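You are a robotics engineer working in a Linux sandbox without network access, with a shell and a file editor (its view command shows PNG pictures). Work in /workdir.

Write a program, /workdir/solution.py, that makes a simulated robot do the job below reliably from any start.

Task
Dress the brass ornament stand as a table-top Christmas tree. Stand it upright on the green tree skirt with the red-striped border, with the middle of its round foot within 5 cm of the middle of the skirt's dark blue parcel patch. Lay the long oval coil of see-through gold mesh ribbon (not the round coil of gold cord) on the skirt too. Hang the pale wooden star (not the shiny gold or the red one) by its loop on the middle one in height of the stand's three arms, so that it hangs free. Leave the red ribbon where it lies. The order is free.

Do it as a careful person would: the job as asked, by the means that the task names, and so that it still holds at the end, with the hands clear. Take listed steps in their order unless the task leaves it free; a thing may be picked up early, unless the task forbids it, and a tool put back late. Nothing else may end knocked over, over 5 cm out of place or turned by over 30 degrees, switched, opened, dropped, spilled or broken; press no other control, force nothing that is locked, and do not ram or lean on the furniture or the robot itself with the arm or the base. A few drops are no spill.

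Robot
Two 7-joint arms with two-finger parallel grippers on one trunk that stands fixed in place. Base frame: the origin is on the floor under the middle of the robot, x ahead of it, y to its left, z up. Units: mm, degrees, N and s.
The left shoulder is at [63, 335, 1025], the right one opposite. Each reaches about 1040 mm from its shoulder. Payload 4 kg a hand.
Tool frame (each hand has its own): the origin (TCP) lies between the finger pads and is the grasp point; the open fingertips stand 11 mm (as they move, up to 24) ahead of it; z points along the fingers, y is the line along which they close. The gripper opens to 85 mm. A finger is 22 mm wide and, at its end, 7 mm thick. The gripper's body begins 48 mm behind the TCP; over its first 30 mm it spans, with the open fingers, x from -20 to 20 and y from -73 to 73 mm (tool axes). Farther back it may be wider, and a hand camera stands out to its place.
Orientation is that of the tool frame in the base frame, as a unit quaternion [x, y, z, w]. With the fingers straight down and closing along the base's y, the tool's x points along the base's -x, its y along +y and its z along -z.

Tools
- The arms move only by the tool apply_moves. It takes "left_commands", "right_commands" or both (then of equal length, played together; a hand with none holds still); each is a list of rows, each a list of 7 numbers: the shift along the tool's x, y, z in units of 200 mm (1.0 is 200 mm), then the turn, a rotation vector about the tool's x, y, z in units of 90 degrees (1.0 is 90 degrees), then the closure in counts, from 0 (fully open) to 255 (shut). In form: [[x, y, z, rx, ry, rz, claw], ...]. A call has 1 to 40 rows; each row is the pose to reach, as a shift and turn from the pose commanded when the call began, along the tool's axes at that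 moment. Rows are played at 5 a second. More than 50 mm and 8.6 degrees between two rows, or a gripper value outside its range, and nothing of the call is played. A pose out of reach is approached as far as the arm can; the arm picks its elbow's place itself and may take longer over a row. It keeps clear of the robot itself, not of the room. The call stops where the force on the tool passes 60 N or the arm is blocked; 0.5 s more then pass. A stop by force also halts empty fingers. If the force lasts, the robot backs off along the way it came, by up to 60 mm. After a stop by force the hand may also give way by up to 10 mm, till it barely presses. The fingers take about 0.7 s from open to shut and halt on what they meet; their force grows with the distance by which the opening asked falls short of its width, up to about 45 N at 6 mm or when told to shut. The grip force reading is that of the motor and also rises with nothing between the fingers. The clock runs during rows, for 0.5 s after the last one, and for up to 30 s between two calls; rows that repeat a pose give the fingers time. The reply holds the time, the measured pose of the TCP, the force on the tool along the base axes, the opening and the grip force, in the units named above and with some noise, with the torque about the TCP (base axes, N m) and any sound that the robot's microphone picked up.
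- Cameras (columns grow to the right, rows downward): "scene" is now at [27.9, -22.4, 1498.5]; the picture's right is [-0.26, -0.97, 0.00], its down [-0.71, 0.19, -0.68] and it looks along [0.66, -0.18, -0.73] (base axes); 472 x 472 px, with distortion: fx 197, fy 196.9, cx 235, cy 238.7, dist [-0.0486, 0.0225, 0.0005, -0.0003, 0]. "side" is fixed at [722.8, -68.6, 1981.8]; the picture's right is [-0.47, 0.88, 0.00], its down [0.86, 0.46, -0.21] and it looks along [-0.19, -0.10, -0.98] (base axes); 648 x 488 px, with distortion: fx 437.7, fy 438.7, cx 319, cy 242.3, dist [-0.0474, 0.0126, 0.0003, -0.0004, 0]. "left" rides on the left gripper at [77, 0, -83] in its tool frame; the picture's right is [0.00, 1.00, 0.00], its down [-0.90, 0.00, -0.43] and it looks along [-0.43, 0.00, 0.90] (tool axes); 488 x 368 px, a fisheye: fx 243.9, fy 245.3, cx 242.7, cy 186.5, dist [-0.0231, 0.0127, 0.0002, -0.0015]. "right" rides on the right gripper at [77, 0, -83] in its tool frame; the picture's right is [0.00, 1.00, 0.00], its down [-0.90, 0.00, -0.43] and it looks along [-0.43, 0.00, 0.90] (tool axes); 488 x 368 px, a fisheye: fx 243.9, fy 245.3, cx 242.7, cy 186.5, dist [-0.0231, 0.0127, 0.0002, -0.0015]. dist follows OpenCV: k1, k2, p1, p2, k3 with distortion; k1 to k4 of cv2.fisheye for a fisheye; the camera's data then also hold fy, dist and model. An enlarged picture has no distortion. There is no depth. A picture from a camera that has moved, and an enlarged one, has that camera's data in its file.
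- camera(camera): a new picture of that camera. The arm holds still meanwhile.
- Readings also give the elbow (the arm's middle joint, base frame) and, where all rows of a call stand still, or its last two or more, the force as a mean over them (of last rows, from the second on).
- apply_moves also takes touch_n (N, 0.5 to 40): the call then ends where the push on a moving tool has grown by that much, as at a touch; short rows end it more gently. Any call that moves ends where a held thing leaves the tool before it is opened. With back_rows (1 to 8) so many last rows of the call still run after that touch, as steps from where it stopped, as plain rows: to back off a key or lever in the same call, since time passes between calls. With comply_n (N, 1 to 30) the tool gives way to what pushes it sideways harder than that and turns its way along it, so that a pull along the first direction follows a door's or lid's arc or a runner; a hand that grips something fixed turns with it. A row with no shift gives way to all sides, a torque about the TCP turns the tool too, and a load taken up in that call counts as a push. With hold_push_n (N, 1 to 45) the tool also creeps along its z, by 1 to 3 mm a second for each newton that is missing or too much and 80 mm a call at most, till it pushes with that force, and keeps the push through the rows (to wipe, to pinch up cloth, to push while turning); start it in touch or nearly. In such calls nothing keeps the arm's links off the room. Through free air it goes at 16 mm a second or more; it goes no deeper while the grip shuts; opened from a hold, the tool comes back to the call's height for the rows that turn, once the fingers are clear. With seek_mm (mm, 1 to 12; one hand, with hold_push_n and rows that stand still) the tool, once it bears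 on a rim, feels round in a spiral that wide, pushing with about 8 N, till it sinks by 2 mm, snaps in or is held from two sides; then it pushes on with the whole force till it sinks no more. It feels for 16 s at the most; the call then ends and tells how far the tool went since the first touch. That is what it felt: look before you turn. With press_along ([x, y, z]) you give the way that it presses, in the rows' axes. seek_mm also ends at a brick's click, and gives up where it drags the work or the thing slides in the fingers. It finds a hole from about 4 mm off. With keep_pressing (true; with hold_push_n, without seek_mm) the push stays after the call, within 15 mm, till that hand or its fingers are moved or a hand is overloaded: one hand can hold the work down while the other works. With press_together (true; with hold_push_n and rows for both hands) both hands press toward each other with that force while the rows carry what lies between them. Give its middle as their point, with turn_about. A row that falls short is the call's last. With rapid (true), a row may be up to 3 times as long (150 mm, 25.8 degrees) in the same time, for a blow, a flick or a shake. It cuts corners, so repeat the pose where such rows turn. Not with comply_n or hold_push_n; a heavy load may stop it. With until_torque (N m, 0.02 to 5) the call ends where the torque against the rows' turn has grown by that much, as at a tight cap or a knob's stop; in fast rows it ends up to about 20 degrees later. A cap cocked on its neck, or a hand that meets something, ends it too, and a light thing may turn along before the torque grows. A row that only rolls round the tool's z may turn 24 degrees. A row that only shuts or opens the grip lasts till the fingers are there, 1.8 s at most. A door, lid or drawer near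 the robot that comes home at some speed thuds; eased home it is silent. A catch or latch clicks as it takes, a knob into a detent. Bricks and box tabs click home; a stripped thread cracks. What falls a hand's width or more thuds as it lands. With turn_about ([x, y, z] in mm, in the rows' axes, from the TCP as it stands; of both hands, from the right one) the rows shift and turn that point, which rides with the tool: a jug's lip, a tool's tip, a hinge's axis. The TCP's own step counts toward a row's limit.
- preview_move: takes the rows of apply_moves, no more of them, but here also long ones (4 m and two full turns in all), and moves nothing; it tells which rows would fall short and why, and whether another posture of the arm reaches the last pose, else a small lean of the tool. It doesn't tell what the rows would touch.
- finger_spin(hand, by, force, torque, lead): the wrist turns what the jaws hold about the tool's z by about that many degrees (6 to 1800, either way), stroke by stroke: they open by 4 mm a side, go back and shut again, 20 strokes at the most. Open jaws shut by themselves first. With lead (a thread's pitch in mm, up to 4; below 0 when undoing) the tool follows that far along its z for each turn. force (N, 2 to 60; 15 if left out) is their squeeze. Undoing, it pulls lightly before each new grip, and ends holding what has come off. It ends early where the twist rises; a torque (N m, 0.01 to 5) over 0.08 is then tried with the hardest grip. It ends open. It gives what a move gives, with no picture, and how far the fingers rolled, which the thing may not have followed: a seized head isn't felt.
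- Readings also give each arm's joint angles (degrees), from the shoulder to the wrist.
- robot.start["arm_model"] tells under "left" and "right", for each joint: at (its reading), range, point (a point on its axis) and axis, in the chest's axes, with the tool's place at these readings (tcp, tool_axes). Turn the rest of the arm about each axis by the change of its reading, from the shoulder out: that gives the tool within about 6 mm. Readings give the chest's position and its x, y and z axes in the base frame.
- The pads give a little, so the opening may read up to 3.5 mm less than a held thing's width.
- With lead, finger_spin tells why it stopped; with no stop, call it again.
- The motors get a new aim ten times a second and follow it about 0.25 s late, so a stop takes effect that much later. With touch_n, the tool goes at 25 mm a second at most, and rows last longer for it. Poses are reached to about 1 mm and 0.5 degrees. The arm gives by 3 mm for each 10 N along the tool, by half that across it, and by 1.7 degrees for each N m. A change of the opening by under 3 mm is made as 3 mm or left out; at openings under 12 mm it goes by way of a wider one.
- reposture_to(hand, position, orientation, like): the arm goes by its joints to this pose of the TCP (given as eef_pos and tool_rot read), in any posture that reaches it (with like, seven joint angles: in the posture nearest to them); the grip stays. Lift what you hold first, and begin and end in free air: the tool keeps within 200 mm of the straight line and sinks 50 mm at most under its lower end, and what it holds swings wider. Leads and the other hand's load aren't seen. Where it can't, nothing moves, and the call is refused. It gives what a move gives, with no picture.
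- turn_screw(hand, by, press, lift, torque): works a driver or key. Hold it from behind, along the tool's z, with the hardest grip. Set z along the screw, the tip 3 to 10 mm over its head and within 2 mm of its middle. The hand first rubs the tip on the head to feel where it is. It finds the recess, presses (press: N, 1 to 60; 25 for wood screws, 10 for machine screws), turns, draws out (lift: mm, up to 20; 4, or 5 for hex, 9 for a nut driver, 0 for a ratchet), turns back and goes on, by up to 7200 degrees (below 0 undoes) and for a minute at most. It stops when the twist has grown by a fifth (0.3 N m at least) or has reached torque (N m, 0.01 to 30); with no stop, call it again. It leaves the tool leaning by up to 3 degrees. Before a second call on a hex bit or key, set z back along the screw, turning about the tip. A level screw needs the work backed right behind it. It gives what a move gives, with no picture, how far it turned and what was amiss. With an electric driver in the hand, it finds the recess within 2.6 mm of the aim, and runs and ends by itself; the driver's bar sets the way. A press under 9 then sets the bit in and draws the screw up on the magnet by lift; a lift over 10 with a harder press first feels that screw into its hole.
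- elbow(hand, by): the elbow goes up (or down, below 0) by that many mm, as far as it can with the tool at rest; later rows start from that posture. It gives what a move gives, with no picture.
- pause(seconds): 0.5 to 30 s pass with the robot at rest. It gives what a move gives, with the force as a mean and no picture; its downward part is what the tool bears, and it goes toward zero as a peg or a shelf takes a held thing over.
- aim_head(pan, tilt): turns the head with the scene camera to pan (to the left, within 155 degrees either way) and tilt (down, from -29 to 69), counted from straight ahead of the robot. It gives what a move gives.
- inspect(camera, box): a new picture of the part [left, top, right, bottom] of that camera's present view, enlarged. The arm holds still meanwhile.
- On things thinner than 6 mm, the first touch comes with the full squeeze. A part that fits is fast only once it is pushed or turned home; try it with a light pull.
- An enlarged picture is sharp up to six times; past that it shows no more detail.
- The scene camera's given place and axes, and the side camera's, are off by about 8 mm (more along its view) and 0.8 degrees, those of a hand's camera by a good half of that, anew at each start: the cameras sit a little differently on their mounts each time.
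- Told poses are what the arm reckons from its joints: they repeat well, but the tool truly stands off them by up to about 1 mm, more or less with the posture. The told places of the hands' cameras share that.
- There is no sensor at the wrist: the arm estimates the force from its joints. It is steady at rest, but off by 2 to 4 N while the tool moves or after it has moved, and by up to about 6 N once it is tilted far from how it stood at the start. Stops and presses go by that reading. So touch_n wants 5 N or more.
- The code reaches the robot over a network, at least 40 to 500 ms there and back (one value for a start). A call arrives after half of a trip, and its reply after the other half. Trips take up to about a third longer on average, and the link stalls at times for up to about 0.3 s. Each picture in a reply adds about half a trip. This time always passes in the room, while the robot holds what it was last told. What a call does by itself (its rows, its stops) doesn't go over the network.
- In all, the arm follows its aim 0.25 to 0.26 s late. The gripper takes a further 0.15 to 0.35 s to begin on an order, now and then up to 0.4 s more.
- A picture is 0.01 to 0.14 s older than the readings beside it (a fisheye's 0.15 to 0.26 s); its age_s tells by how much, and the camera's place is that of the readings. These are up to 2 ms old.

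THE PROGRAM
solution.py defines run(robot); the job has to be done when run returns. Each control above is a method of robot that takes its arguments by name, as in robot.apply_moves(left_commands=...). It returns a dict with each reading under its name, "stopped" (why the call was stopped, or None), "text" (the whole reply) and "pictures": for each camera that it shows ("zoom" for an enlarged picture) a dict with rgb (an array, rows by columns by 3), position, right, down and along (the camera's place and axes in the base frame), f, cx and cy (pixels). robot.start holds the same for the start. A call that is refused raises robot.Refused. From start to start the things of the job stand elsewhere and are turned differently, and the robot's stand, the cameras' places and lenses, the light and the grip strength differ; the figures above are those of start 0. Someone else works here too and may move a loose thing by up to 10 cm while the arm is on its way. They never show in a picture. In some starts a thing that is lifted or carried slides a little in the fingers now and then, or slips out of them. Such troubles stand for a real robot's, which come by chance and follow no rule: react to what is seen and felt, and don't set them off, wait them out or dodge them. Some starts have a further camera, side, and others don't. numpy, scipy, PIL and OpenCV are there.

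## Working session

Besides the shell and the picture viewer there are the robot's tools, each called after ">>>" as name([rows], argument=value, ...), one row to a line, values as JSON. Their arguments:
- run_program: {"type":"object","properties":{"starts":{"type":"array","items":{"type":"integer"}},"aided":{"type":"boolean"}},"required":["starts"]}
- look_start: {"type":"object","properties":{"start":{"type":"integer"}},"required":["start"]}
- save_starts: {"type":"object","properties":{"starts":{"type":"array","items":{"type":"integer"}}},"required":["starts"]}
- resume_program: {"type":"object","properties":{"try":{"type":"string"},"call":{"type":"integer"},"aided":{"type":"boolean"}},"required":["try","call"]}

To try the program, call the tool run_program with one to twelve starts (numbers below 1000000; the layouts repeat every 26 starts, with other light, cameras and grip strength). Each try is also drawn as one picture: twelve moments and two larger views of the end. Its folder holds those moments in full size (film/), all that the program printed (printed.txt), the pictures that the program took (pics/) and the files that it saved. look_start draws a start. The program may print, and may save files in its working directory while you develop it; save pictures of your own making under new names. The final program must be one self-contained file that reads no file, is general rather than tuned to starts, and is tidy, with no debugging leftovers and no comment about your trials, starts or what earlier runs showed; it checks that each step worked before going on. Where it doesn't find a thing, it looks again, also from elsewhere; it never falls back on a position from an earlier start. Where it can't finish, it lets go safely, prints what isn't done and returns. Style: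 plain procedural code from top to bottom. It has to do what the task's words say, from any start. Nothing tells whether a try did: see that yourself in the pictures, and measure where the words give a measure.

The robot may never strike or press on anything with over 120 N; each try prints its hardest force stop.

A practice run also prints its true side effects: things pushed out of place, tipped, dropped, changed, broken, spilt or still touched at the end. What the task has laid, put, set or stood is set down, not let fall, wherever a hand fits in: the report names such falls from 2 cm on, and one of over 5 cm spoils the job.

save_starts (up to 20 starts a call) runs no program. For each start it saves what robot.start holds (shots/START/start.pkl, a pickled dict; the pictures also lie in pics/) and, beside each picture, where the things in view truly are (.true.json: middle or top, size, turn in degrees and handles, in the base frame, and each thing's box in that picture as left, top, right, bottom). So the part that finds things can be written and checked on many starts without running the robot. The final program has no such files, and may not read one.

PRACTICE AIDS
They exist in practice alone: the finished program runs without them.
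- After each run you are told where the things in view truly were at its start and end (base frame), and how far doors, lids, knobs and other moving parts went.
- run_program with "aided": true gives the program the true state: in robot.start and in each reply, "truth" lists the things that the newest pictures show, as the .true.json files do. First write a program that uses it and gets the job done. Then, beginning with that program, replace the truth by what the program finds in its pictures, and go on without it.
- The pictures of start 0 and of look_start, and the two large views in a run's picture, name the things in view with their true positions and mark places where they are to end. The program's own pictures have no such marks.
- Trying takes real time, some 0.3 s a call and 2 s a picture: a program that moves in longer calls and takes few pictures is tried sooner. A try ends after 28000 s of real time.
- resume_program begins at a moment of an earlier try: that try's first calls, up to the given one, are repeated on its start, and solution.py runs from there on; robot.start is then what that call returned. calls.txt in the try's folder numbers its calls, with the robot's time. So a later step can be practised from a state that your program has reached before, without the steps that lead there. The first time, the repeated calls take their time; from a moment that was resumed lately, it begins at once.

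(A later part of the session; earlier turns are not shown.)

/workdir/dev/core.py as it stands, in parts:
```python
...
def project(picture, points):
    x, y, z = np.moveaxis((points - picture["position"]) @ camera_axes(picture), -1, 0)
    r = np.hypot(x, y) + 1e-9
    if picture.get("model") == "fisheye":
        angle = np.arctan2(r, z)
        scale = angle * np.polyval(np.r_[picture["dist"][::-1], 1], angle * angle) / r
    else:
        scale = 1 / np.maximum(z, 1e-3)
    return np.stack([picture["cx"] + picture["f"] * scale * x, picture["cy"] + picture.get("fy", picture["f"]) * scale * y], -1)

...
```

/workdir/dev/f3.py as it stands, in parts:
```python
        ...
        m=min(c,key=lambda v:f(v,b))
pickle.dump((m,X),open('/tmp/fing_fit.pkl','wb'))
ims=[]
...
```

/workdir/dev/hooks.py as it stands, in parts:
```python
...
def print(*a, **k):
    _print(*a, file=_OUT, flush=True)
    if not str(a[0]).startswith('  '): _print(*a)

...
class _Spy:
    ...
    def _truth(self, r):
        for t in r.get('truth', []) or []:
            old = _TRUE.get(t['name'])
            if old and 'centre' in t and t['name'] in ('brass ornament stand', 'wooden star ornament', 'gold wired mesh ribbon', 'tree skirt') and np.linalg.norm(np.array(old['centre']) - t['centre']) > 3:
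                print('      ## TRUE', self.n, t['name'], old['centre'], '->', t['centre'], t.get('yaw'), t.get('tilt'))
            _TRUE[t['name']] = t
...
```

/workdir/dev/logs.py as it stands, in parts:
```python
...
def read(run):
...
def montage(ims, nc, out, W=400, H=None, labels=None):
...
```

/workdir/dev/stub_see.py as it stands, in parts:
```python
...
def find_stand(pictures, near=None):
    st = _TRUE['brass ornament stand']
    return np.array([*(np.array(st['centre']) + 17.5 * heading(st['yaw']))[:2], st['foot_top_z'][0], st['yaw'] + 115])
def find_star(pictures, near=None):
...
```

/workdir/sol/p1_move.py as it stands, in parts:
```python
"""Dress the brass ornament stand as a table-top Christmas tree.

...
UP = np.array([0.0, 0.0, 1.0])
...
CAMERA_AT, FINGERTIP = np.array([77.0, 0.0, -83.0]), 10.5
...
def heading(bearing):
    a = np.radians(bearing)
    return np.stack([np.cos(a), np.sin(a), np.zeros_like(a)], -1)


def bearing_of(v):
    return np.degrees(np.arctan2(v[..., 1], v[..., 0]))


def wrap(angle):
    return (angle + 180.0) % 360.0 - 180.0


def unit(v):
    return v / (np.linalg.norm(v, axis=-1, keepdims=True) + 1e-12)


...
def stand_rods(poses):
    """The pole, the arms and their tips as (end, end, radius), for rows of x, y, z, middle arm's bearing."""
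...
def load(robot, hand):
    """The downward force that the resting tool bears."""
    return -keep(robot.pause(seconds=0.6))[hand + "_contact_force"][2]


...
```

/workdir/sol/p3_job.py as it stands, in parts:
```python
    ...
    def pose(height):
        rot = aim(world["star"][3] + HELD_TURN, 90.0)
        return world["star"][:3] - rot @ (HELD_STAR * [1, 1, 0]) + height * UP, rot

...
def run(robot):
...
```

View /workdir/view/a.png

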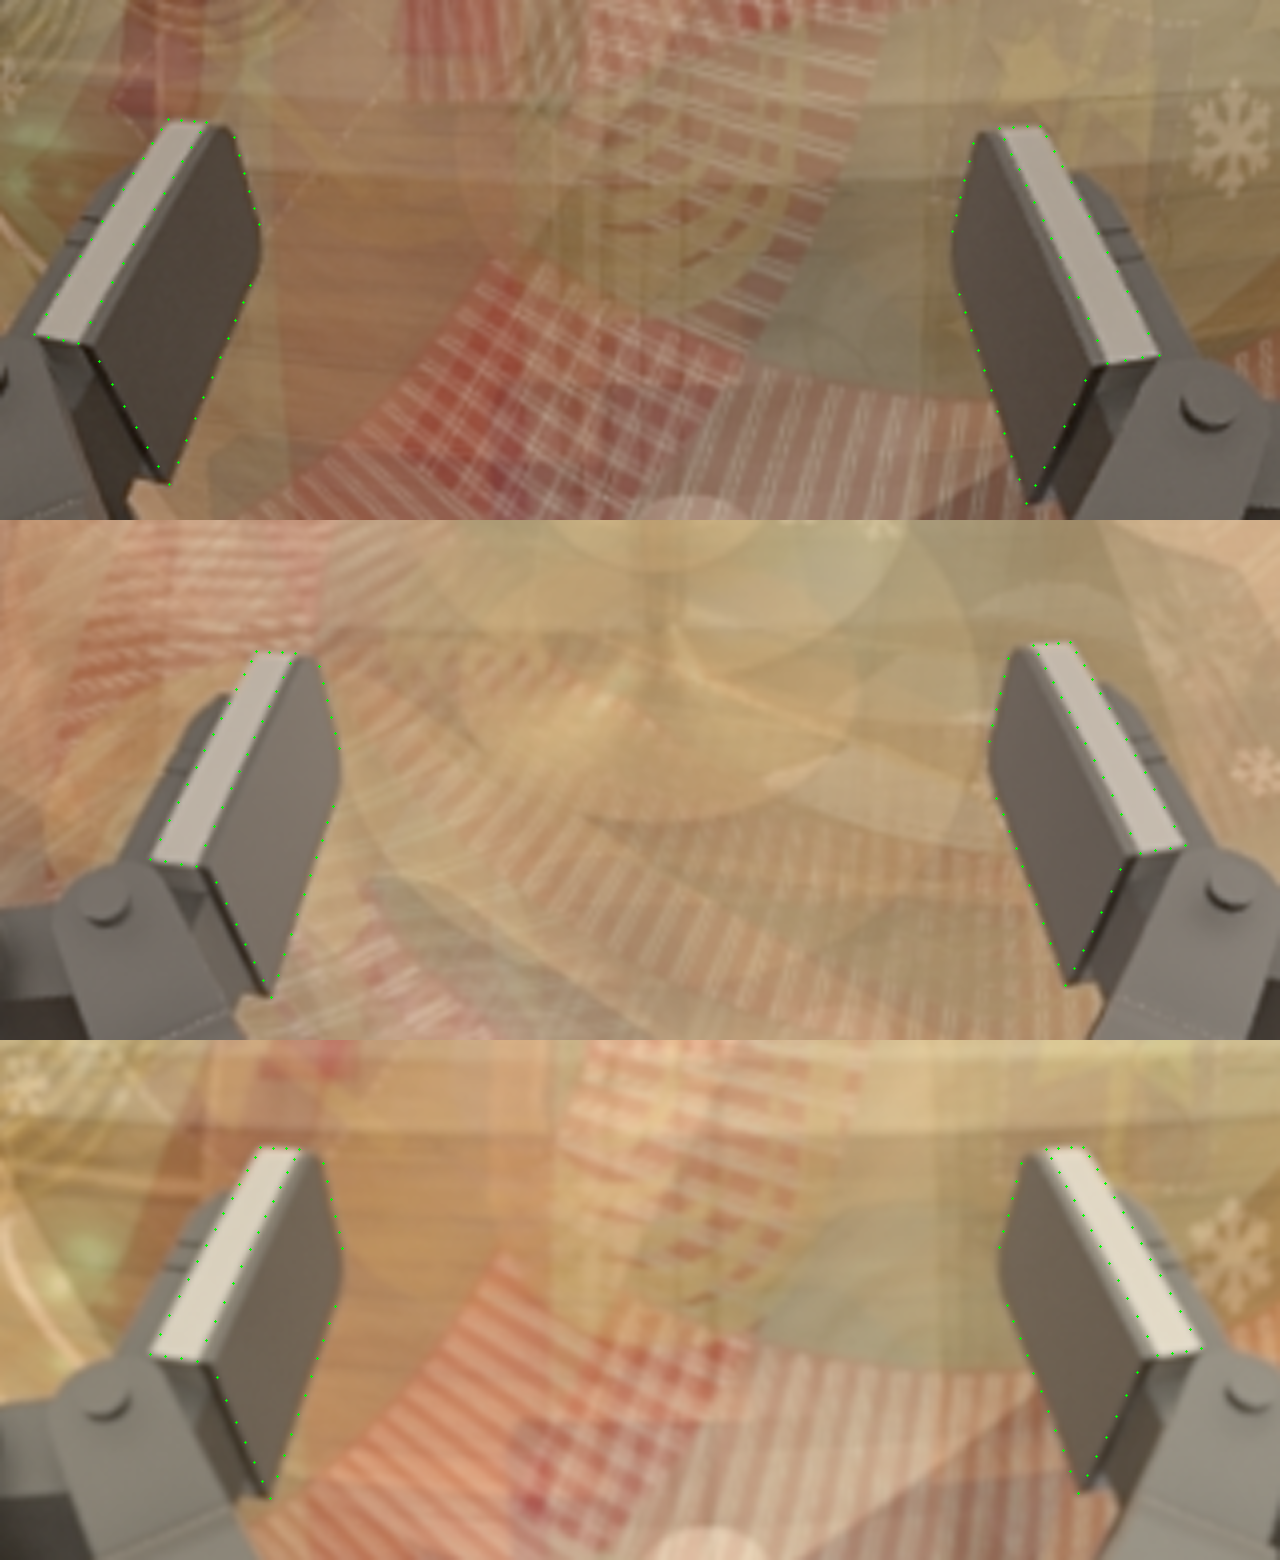

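```bash
cd /workdir; cat >> dev/core.py <<'EOF'

_m, _X = pickle.load(open('/tmp/fing_fit.pkl', 'rb'))
def calibrated(run):
    L = read(run)
    for e in L:
        p = e['pic']; tcp, R, o = p['hand']
        key = (run, e['cam'])
        if key not in _X: key = (run.replace('013', '012'), e['cam'])
        p['position'] = tcp + R @ (CAMERA_AT + _X[key][:3] - [0, 0, 7.6])
    return L
def true_stand(T):
    st = T['brass ornament stand']
    return np.array([*(np.array(st['centre']) + 17.5 * heading(st['yaw']))[:2], st['foot_top_z'][0], wrap(st['yaw'] + 115)])
def true_star(T):
    t = T['wooden star ornament']; b = wrap(t['yaw'] + 90)
    return np.r_[np.array(t['centre']) * [1, 1, 0] + t['foot_top_z'][0] * UP - 23 * heading(b), b]
def true_coil(T):
    t = T['gold wired mesh ribbon']; c = np.array(t['corners'])[:, :2]
    d = c - c.mean(0); v = np.linalg.svd(d)[2][0]; v = v * np.sign(v[0])
    return np.r_[t['centre'][:2], 760, bearing_of(v)]
def draw(p, pts, s=3, box=None, col=(0, 255, 0), im=None):
    uv = project(p, np.reshape(pts, (-1, 3)))
    if box is None:
        lo = np.maximum(uv.min(0) - 20, 0).astype(int); hi = np.minimum(uv.max(0) + 20, p['rgb'].shape[1::-1]).astype(int)
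    else: lo, hi = np.array(box[:2]), np.array(box[2:])
    if im is None:
        if (hi - lo).min() < 4: return np.zeros((9, 9, 3), np.uint8)
        im = cv2.resize(p['rgb'][lo[1]:hi[1], lo[0]:hi[0]], None, fx=s, fy=s, interpolation=cv2.INTER_CUBIC)
    for q in (uv - lo + 0.5) * s - 0.5:
        if np.abs(q).max() < 1e4: cv2.circle(im, tuple(np.round(q).astype(int)), 1, col, -1)
    return im
EOF
cat > dev/c1.py <<'EOF'
exec(open('/workdir/dev/core.py').read())
ims=[]
for r in ['runs/012_start29','runs/012_start35','runs/012_start43','runs/011_start2']:
    L=calibrated(r)
    e=[e for e in L if 'carry_ribbon' in e['tag']][0]
    c=true_coil(e['truth']); print(e['truth']['gold wired mesh ribbon'])
    p=e['pic']
    X,Y=np.meshgrid(np.arange(240,-240,-.5),np.arange(90,-90,-.5),indexing='ij')
    for z in (0,63):
        uv=project(p,c[:3]+np.stack([X,Y,0*X+z],-1)).astype(np.float32)
        im=cv2.remap(p['rgb'],uv[...,0],uv[...,1],cv2.INTER_CUBIC)
        im[::40,::20]=(0,0,255); im[480,:]=im[480,:]//2; im[:,180]=im[:,180]//2
        ims.append(im)
montage(ims[:4],4,'a',360,960)
EOF
python3 dev/c1.py
```

```text
{'name': 'gold wired mesh ribbon', 'centre': [658.0, 381.0, 792.0], 'corners': [[461.0, 349.0, 760.0], [843.0, 347.0, 760.0], [839.0, 428.0, 760.0], [465.0, 416.0, 760.0]], 'top_z': 823.0, 'own_corners': [[520.0, 375.0, 760.0], [520.0, 375.0, 823.0], [681.0, 442.0, 823.0], [681.0, 442.0, 760.0]], 'lies_open': 0.14}
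{'name': 'gold wired mesh ribbon', 'centre': [658.0, 281.0, 792.0], 'corners': [[461.0, 249.0, 760.0], [843.0, 247.0, 760.0], [839.0, 328.0, 760.0], [464.0, 316.0, 760.0]], 'top_z': 823.0, 'own_corners': [[520.0, 275.0, 760.0], [520.0, 275.0, 823.0], [681.0, 342.0, 823.0], [681.0, 342.0, 760.0]], 'lies_open': 0.14}
{'name': 'gold wired mesh ribbon', 'centre': [758.0, 381.0, 792.0], 'corners': [[561.0, 349.0, 760.0], [943.0, 347.0, 760.0], [939.0, 428.0, 760.0], [565.0, 416.0, 760.0]], 'top_z': 823.0, 'own_corners': [[620.0, 375.0, 760.0], [620.0, 375.0, 823.0], [781.0, 442.0, 823.0], [781.0, 442.0, 760.0]], 'lies_open': 0.14}
{'name': 'gold wired mesh ribbon', 'centre': [758.0, 281.0, 792.0], 'corners': [[561.0, 249.0, 760.0], [943.0, 247.0, 760.0], [939.0, 328.0, 760.0], [564.0, 316.0, 760.0]], 'top_z': 823.0, 'own_corners': [[620.0, 275.0, 760.0], [620.0, 275.0, 823.0], [781.0, 342.0, 823.0], [781.0, 342.0, 760.0]], 'lies_open': 0.14}
```

View /workdir/view/a.png

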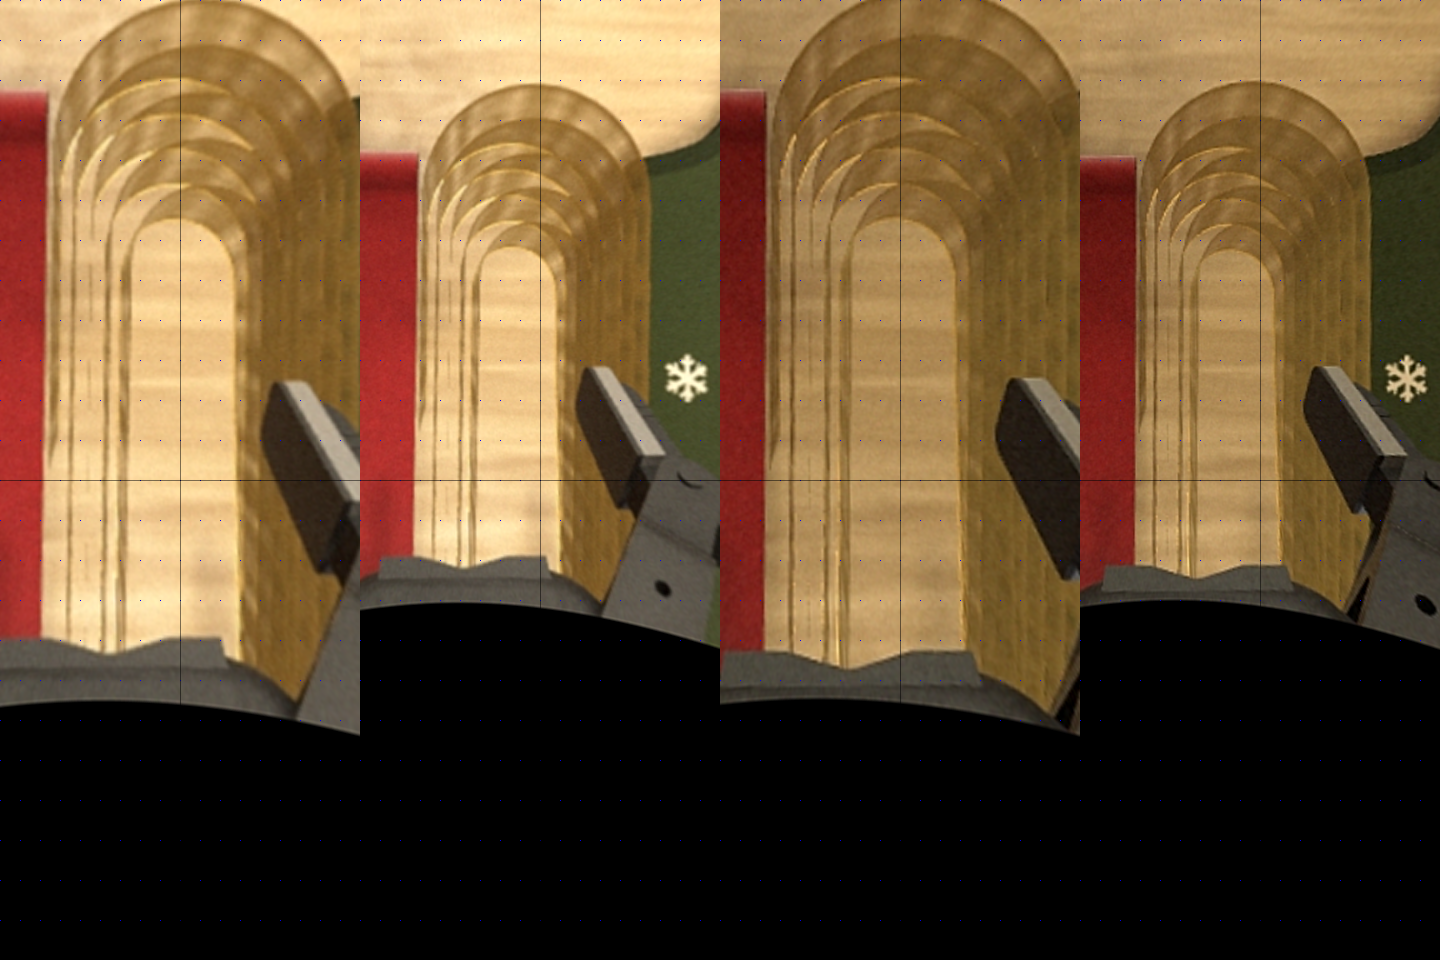

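```bash
cd /workdir; cat > dev/c2.py <<'EOF'
exec(open('/workdir/dev/core.py').read())
ims=[];ims2=[]
for r in sorted(glob.glob('runs/01[12]_*'))[:12]:
    L=calibrated(r)
    E=[e for e in L if 'lay_ribbon' in e['tag'] and 'locate' in e['tag'] and not e['zoom']]
    ims.append(E[-1]['pic']['rgb'][:300,40:440]); ims2.append(E[0]['pic']['rgb'][:300,40:440])
montage(ims,4,'a',400,300); montage(ims2,4,'b',400,300)
EOF
python3 dev/c2.py
```

```text
(no output)
```

View /workdir/view/a.png

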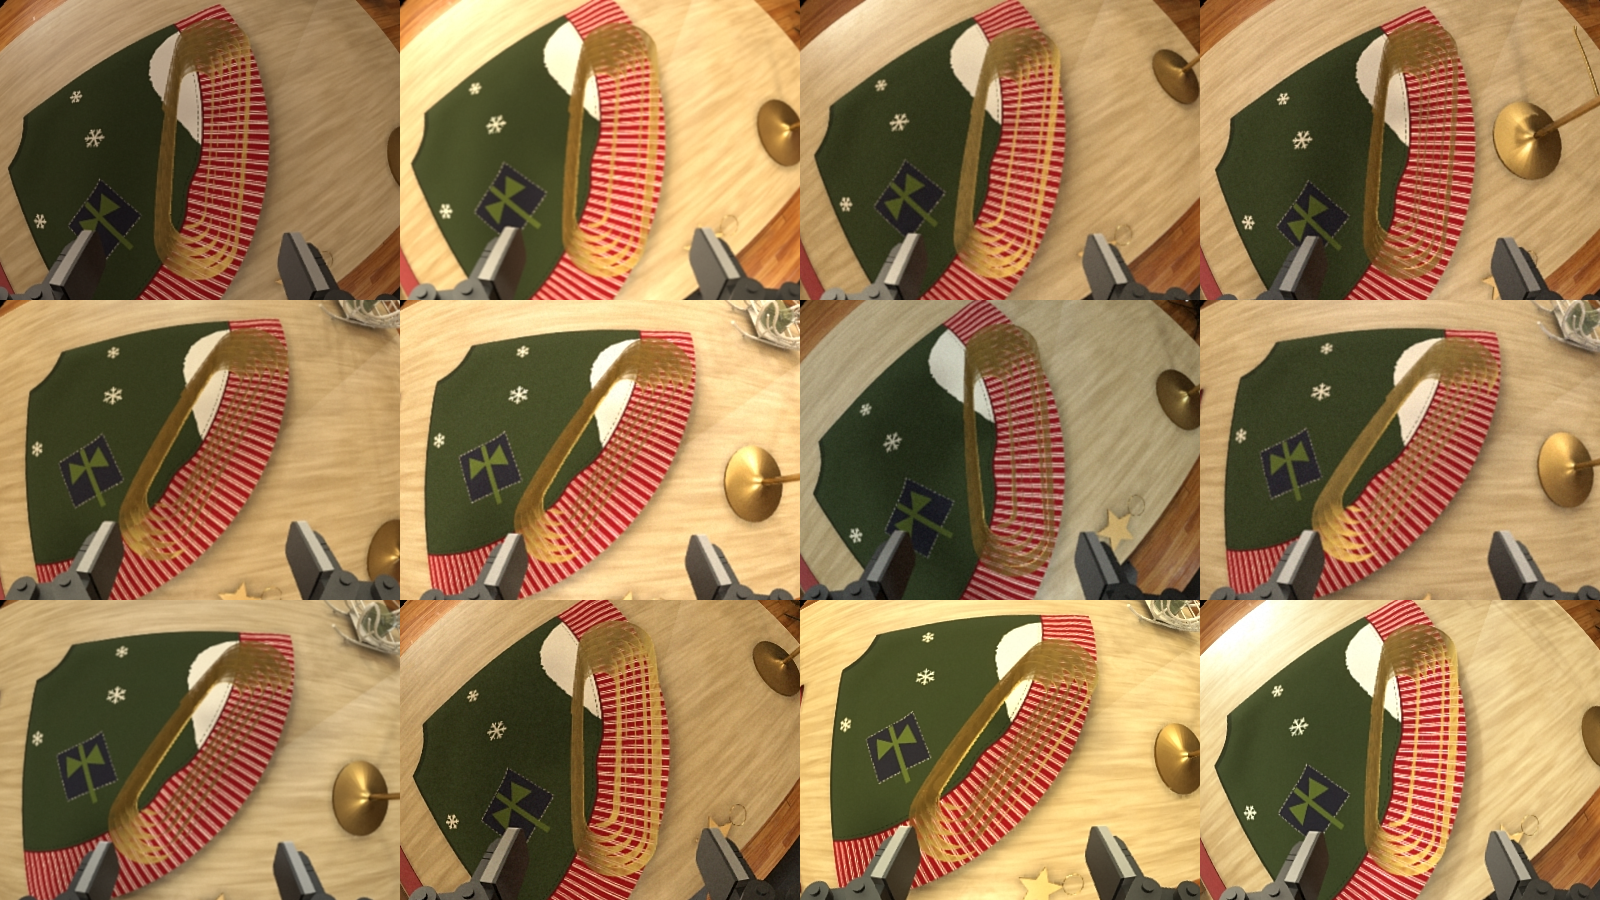

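View /workdir/view/b.png

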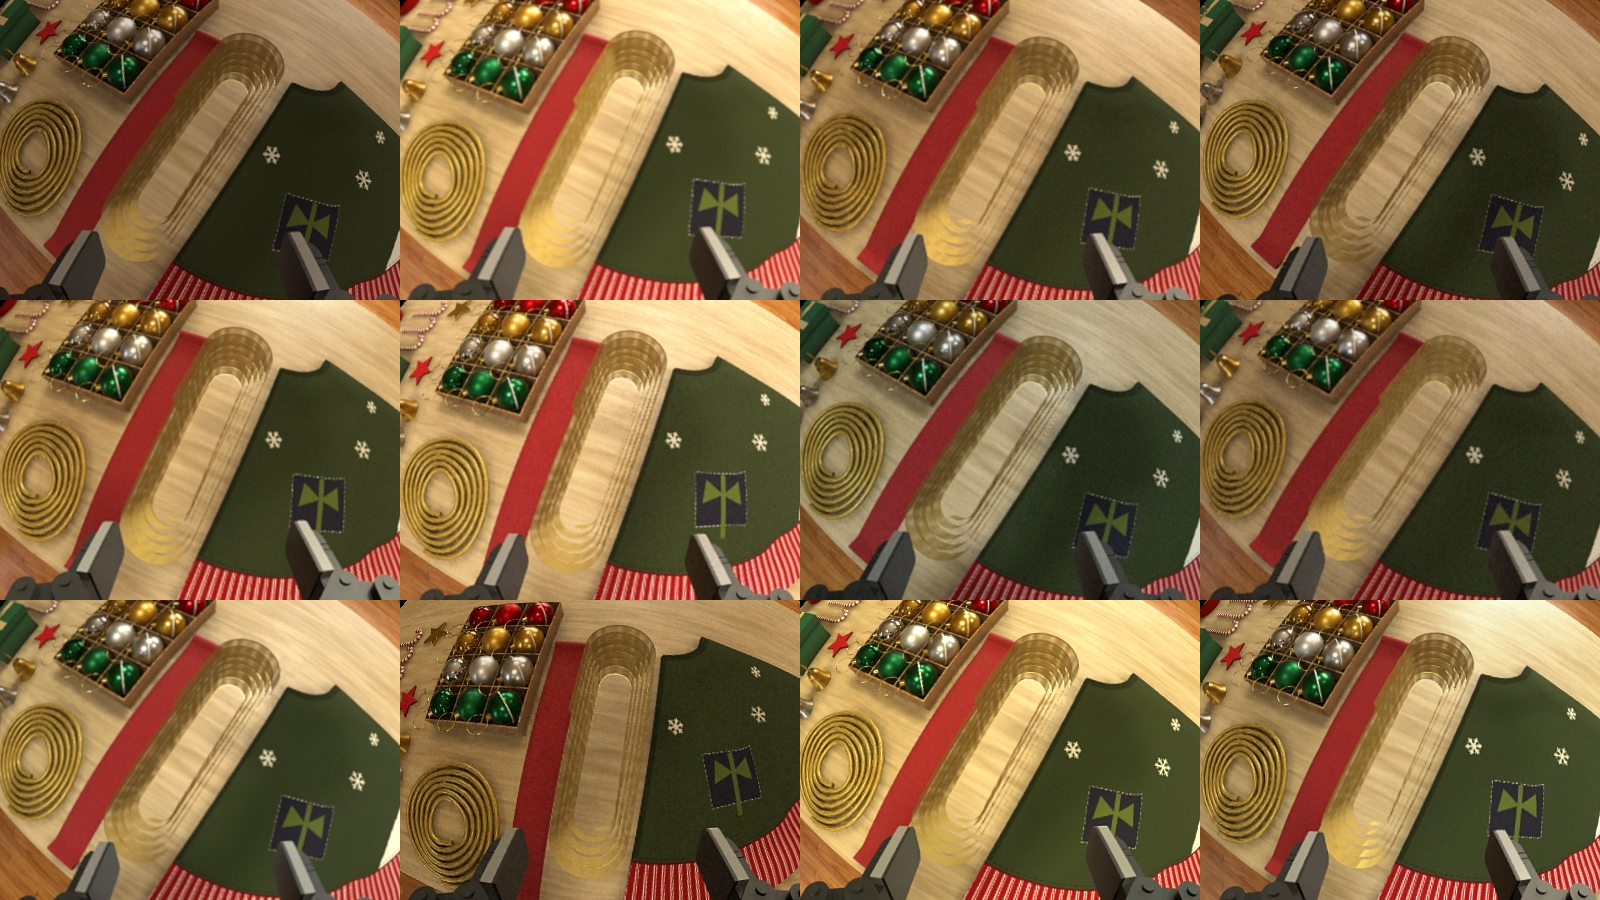

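```bash
cd /workdir; cat > dev/c3.py <<'EOF'
exec(open('/workdir/dev/core.py').read())
import colorsys
ims=[]
def tint(rgb):
    c=np.log(cv2.GaussianBlur(rgb.astype(np.float32),(0,0),1)+6)
    t=np.stack([c[...,1],c[...,0]-c[...,1],c[...,1]-c[...,2]],-1)
    bright=(t[...,0]>np.percentile(t[...,0],65))&(rgb.max(2)<252)
    ref=np.median(t[bright],0)
    return t-ref,ref
stats=[]
for r in sorted(glob.glob('runs/01[12]_*')):
    L=calibrated(r)
    E=[e for e in L if 'lay_ribbon' in e['tag'] and 'locate' in e['tag'] and not e['zoom']]
    for e in (L[2],L[3]):
        p=e['pic']; t,ref=tint(p['rgb'])
        c=np.array(e['truth']['tree skirt']['centre'],float); apex=np.r_[c[:2]+[249,245],770]; patch=np.r_[c[:2]+[-34,84],770]
        def at(P):
            uv=np.round(project(p,np.array(P))).astype(int); return np.median(t[uv[:,1],uv[:,0]],0)
        coil=true_coil(e['truth'])
        row=[ref,at([apex+r*heading(b) for r in (200,260) for b in range(190,260,10)]),at([patch+[a,b,0] for a in (-30,-25,-20) for b in (-25,-20,20,25)]),
             at([apex+r*heading(b) for r in (480,520) for b in range(190,250,3)]),at([coil[:3]+[a,-40,30] for a in range(-100,101,20)]),at([coil[:3]+[a,100,0] for a in (-230,-220,-200,-180)])]
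        print(r[5:],*row)
    if r[-2:] in ('t0','32','39','27'):
        for e in (L[2],E[0],E[-1]):
            t,ref=tint(e['pic']['rgb'])
            g=np.clip(t[...,2]/0.4,0,1)*np.exp(-((t[...,1]-0.1*t[...,2])/0.13)**2)
            ims.append(g*255)
montage(ims,3,'a',488,368)
EOF
python3 dev/c3.py
```

```text
011_start0 [4.99 0.21 0.35] [-0.94 -0.26  0.18] [-1.51 -0.1  -0.45] [-0.7   0.61 -0.26] [-0.61  0.11  0.35] [-1.27  0.97 -0.29]
011_start0 [5.13 0.2  0.34] [-0.94 -0.25  0.17] [-1.41 -0.13 -0.39] [-0.71  0.62 -0.25] [-0.54  0.11  0.41] [-0.68  0.5  -0.11]
011_start2 [5.24 0.2  0.41] [-0.82 -0.25  0.17] [-1.3  -0.1  -0.42] [-0.53  0.52 -0.24] [-0.11  0.01  0.1 ] [-1.16  0.98 -0.29]
011_start2 [5.26 0.14 0.37] [-0.87 -0.23  0.19] [-1.33 -0.09 -0.38] [-0.64  0.57 -0.23] [-0.63  0.12  0.45] [-0.92  0.71 -0.23]
011_start4 [4.96 0.21 0.39] [-0.88 -0.26  0.18] [-1.44 -0.1  -0.43] [-0.56  0.54 -0.24] [-0.25  0.05  0.25] [-1.27  1.01 -0.27]
011_start4 [5.21 0.18 0.37] [-0.9  -0.25  0.16] [-1.41 -0.12 -0.4 ] [-0.61  0.56 -0.24] [-0.53  0.07  0.35] [-0.92  0.64 -0.23]
011_start5 [5.07 0.2  0.36] [-0.9  -0.26  0.18] [-1.49 -0.1  -0.4 ] [-0.77  0.64 -0.25] [-0.76  0.14  0.35] [-1.15  0.94 -0.29]
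011_start5 [5.23 0.2  0.39] [-0.83 -0.25  0.15] [-1.38 -0.11 -0.37] [-0.75  0.59 -0.24] [-0.82  0.16  0.49] [-0.74  0.6  -0.26]
012_start27 [5.05 0.2  0.4 ] [-0.92 -0.25  0.18] [-1.4  -0.11 -0.41] [-0.63  0.57 -0.24] [-0.28  0.05  0.11] [-1.24  1.01 -0.29]
012_start27 [5.18 0.2  0.39] [-0.9  -0.25  0.18] [-1.38 -0.1  -0.42] [-0.72  0.64 -0.24] [-0.75  0.14  0.46] [-0.93  0.71 -0.25]
012_start29 [5.27 0.19 0.37] [-0.85 -0.24  0.19] [-1.41 -0.08 -0.42] [-0.6   0.54 -0.24] [-0.58  0.12  0.31] [-1.16  0.95 -0.28]
012_start29 [5.31 0.17 0.33] [-0.88 -0.21  0.2 ] [-1.4  -0.05 -0.35] [-0.67  0.55 -0.22] [-0.84  0.19  0.54] [-0.84  0.63 -0.21]
012_start32 [5.03 0.1  0.28] [-0.9  -0.26  0.15] [-1.42 -0.1  -0.44] [-0.68  0.57 -0.24] [-0.67  0.12  0.3 ] [-1.16  0.94 -0.29]
012_start32 [5.07 0.13 0.27] [-0.85 -0.26  0.15] [-1.28 -0.13 -0.34] [-0.63  0.54 -0.22] [-0.88  0.18  0.54] [-0.71  0.58 -0.24]
012_start33 [5.08 0.18 0.34] [-0.92 -0.26  0.18] [-1.43 -0.12 -0.44] [-0.65  0.58 -0.25] [-0.38  0.07  0.3 ] [-1.21  0.94 -0.29]
012_start33 [5.06 0.12 0.29] [-0.96 -0.25  0.15] [-1.39 -0.13 -0.37] [-0.7   0.58 -0.25] [-0.49  0.08  0.36] [-0.91  0.62 -0.25]
012_start34 [5.25 0.16 0.35] [-0.91 -0.25  0.17] [-1.46 -0.11 -0.43] [-0.64  0.54 -0.25] [-0.69  0.11  0.29] [-1.24  0.97 -0.29]
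012_start34 [5.13 0.19 0.35] [-0.9  -0.23  0.17] [-1.46 -0.09 -0.38] [-0.74  0.63 -0.24] [-0.91  0.16  0.53] [-0.79  0.61 -0.23]
012_start35 [5.02 0.22 0.43] [-0.98 -0.25  0.22] [-1.48 -0.12 -0.42] [-0.72  0.66 -0.26] [-0.29  0.07  0.15] [-1.42  1.07 -0.31]
012_start35 [5.03 0.22 0.43] [-0.97 -0.25  0.2 ] [-1.49 -0.09 -0.42] [-0.63  0.57 -0.23] [-0.58  0.1   0.41] [-1.1   0.74 -0.25]
012_start36 [5.23 0.17 0.44] [-0.89 -0.24  0.21] [-1.52 -0.09 -0.42] [-0.7   0.59 -0.25] [-0.58  0.11  0.28] [-1.21  0.99 -0.26]
012_start36 [5.28 0.15 0.38] [-0.91 -0.23  0.19] [-1.52 -0.11 -0.34] [-0.72  0.59 -0.23] [-0.88  0.16  0.49] [-0.86  0.65 -0.22]
012_start37 [5.19 0.16 0.37] [-0.76 -0.25  0.16] [-1.21 -0.12 -0.43] [-0.56  0.58 -0.26] [-0.12  0.03  0.13] [-1.26  1.02 -0.28]
012_start37 [5.19 0.13 0.35] [-0.84 -0.23  0.2 ] [-1.27 -0.09 -0.36] [-0.51  0.52 -0.23] [-0.52  0.12  0.44] [-0.94  0.72 -0.21]
012_start39 [5.21 0.15 0.31] [-0.9  -0.25  0.17] [-1.5  -0.1  -0.42] [-0.66  0.55 -0.23] [-0.48  0.08  0.21] [-1.21  0.97 -0.28]
012_start39 [5.27 0.17 0.35] [-0.86 -0.23  0.17] [-1.47 -0.09 -0.39] [-0.65  0.55 -0.23] [-0.88  0.19  0.54] [-0.87  0.64 -0.24]
012_start42 [5.21 0.19 0.35] [-0.93 -0.24  0.19] [-1.49 -0.1  -0.42] [-0.53  0.49 -0.23] [-0.35  0.07  0.26] [-1.28  1.02 -0.28]
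012_start42 [5.3  0.15 0.34] [-0.92 -0.24  0.18] [-1.41 -0.11 -0.38] [-0.66  0.6  -0.23] [-0.5  0.1  0.4] [-0.81  0.59 -0.14]
012_start43 [5.08 0.17 0.37] [-0.85 -0.25  0.17] [-1.32 -0.11 -0.42] [-0.49  0.5  -0.24] [-0.4   0.07  0.31] [-1.15  0.95 -0.27]
012_start43 [5.13 0.19 0.38] [-0.83 -0.24  0.16] [-1.31 -0.12 -0.39] [-0.53  0.55 -0.24] [-0.42  0.08  0.38] [-0.81  0.59 -0.22]
012_start47 [5.02 0.14 0.36] [-0.93 -0.27  0.17] [-1.46 -0.12 -0.45] [-0.75  0.69 -0.27] [-0.25  0.04  0.14] [-1.35  1.03 -0.28]
012_start47 [5.13 0.14 0.36] [-0.89 -0.26  0.16] [-1.38 -0.11 -0.43] [-0.6   0.56 -0.26] [-0.42  0.07  0.36] [-0.97  0.7  -0.22]
```

View /workdir/view/a.png

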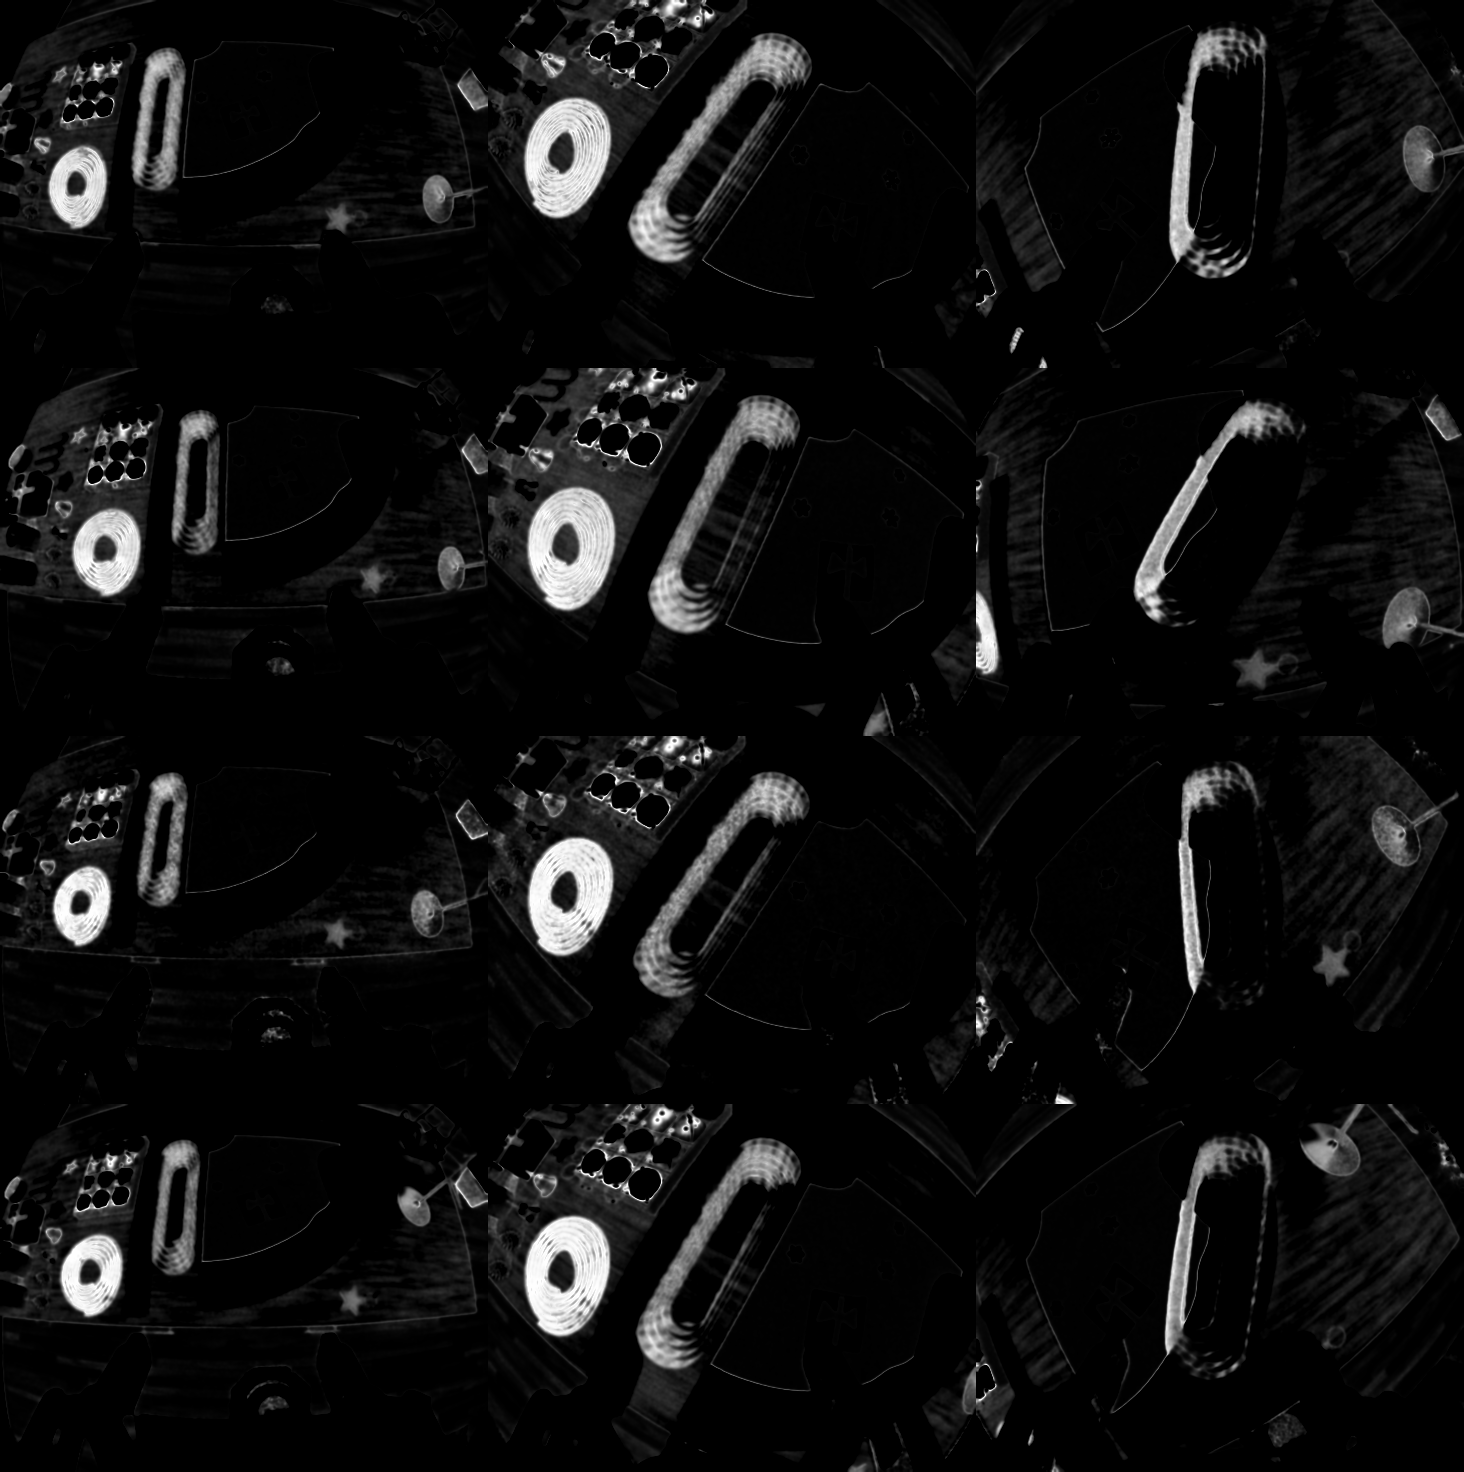

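```bash
cd /workdir; cat > dev/s1.py <<'EOF'
exec(open('/workdir/dev/core.py').read())
def stand_pts(pose, eye):
    out=[pose[:3]+75*heading(np.arange(0.,360,10))+z*UP for z in (0,4)]
    for a,b,r in stand_rods(pose[None]):
        a,b=a[0],b[0]; n=max(2,int(np.linalg.norm(b-a)/12)); P=a+np.linspace(0,1,n)[:,None]*(b-a)
        s=unit(np.cross(b-a,P-eye))*r; out+=[P+s,P-s]
    return np.concatenate(out)
ims=[]
L=calibrated('runs/012_start43')
E=[e for e in L if 'place_stand' in e['tag'] and e['zoom']]
for e in E[:2]:
    ims.append(draw(e['pic'],stand_pts(true_stand(e['truth']),e['pic']['position'])))
e=[e for e in L if 'carry_stand' in e['tag']][1]
ims.append(draw(e['pic'],stand_pts(true_stand(e['truth']),e['pic']['position']),s=4,box=(140,100,340,330)))
e=[e for e in L if 'thread_star' in e['tag'] and e['zoom']][0]
ims.append(draw(e['pic'],stand_pts(true_stand(e['truth']),e['pic']['position']),s=2,box=(0,0,488,488)))
montage(ims,2,'a',780,780)
EOF
python3 dev/s1.py
```

```text
(no output)
```

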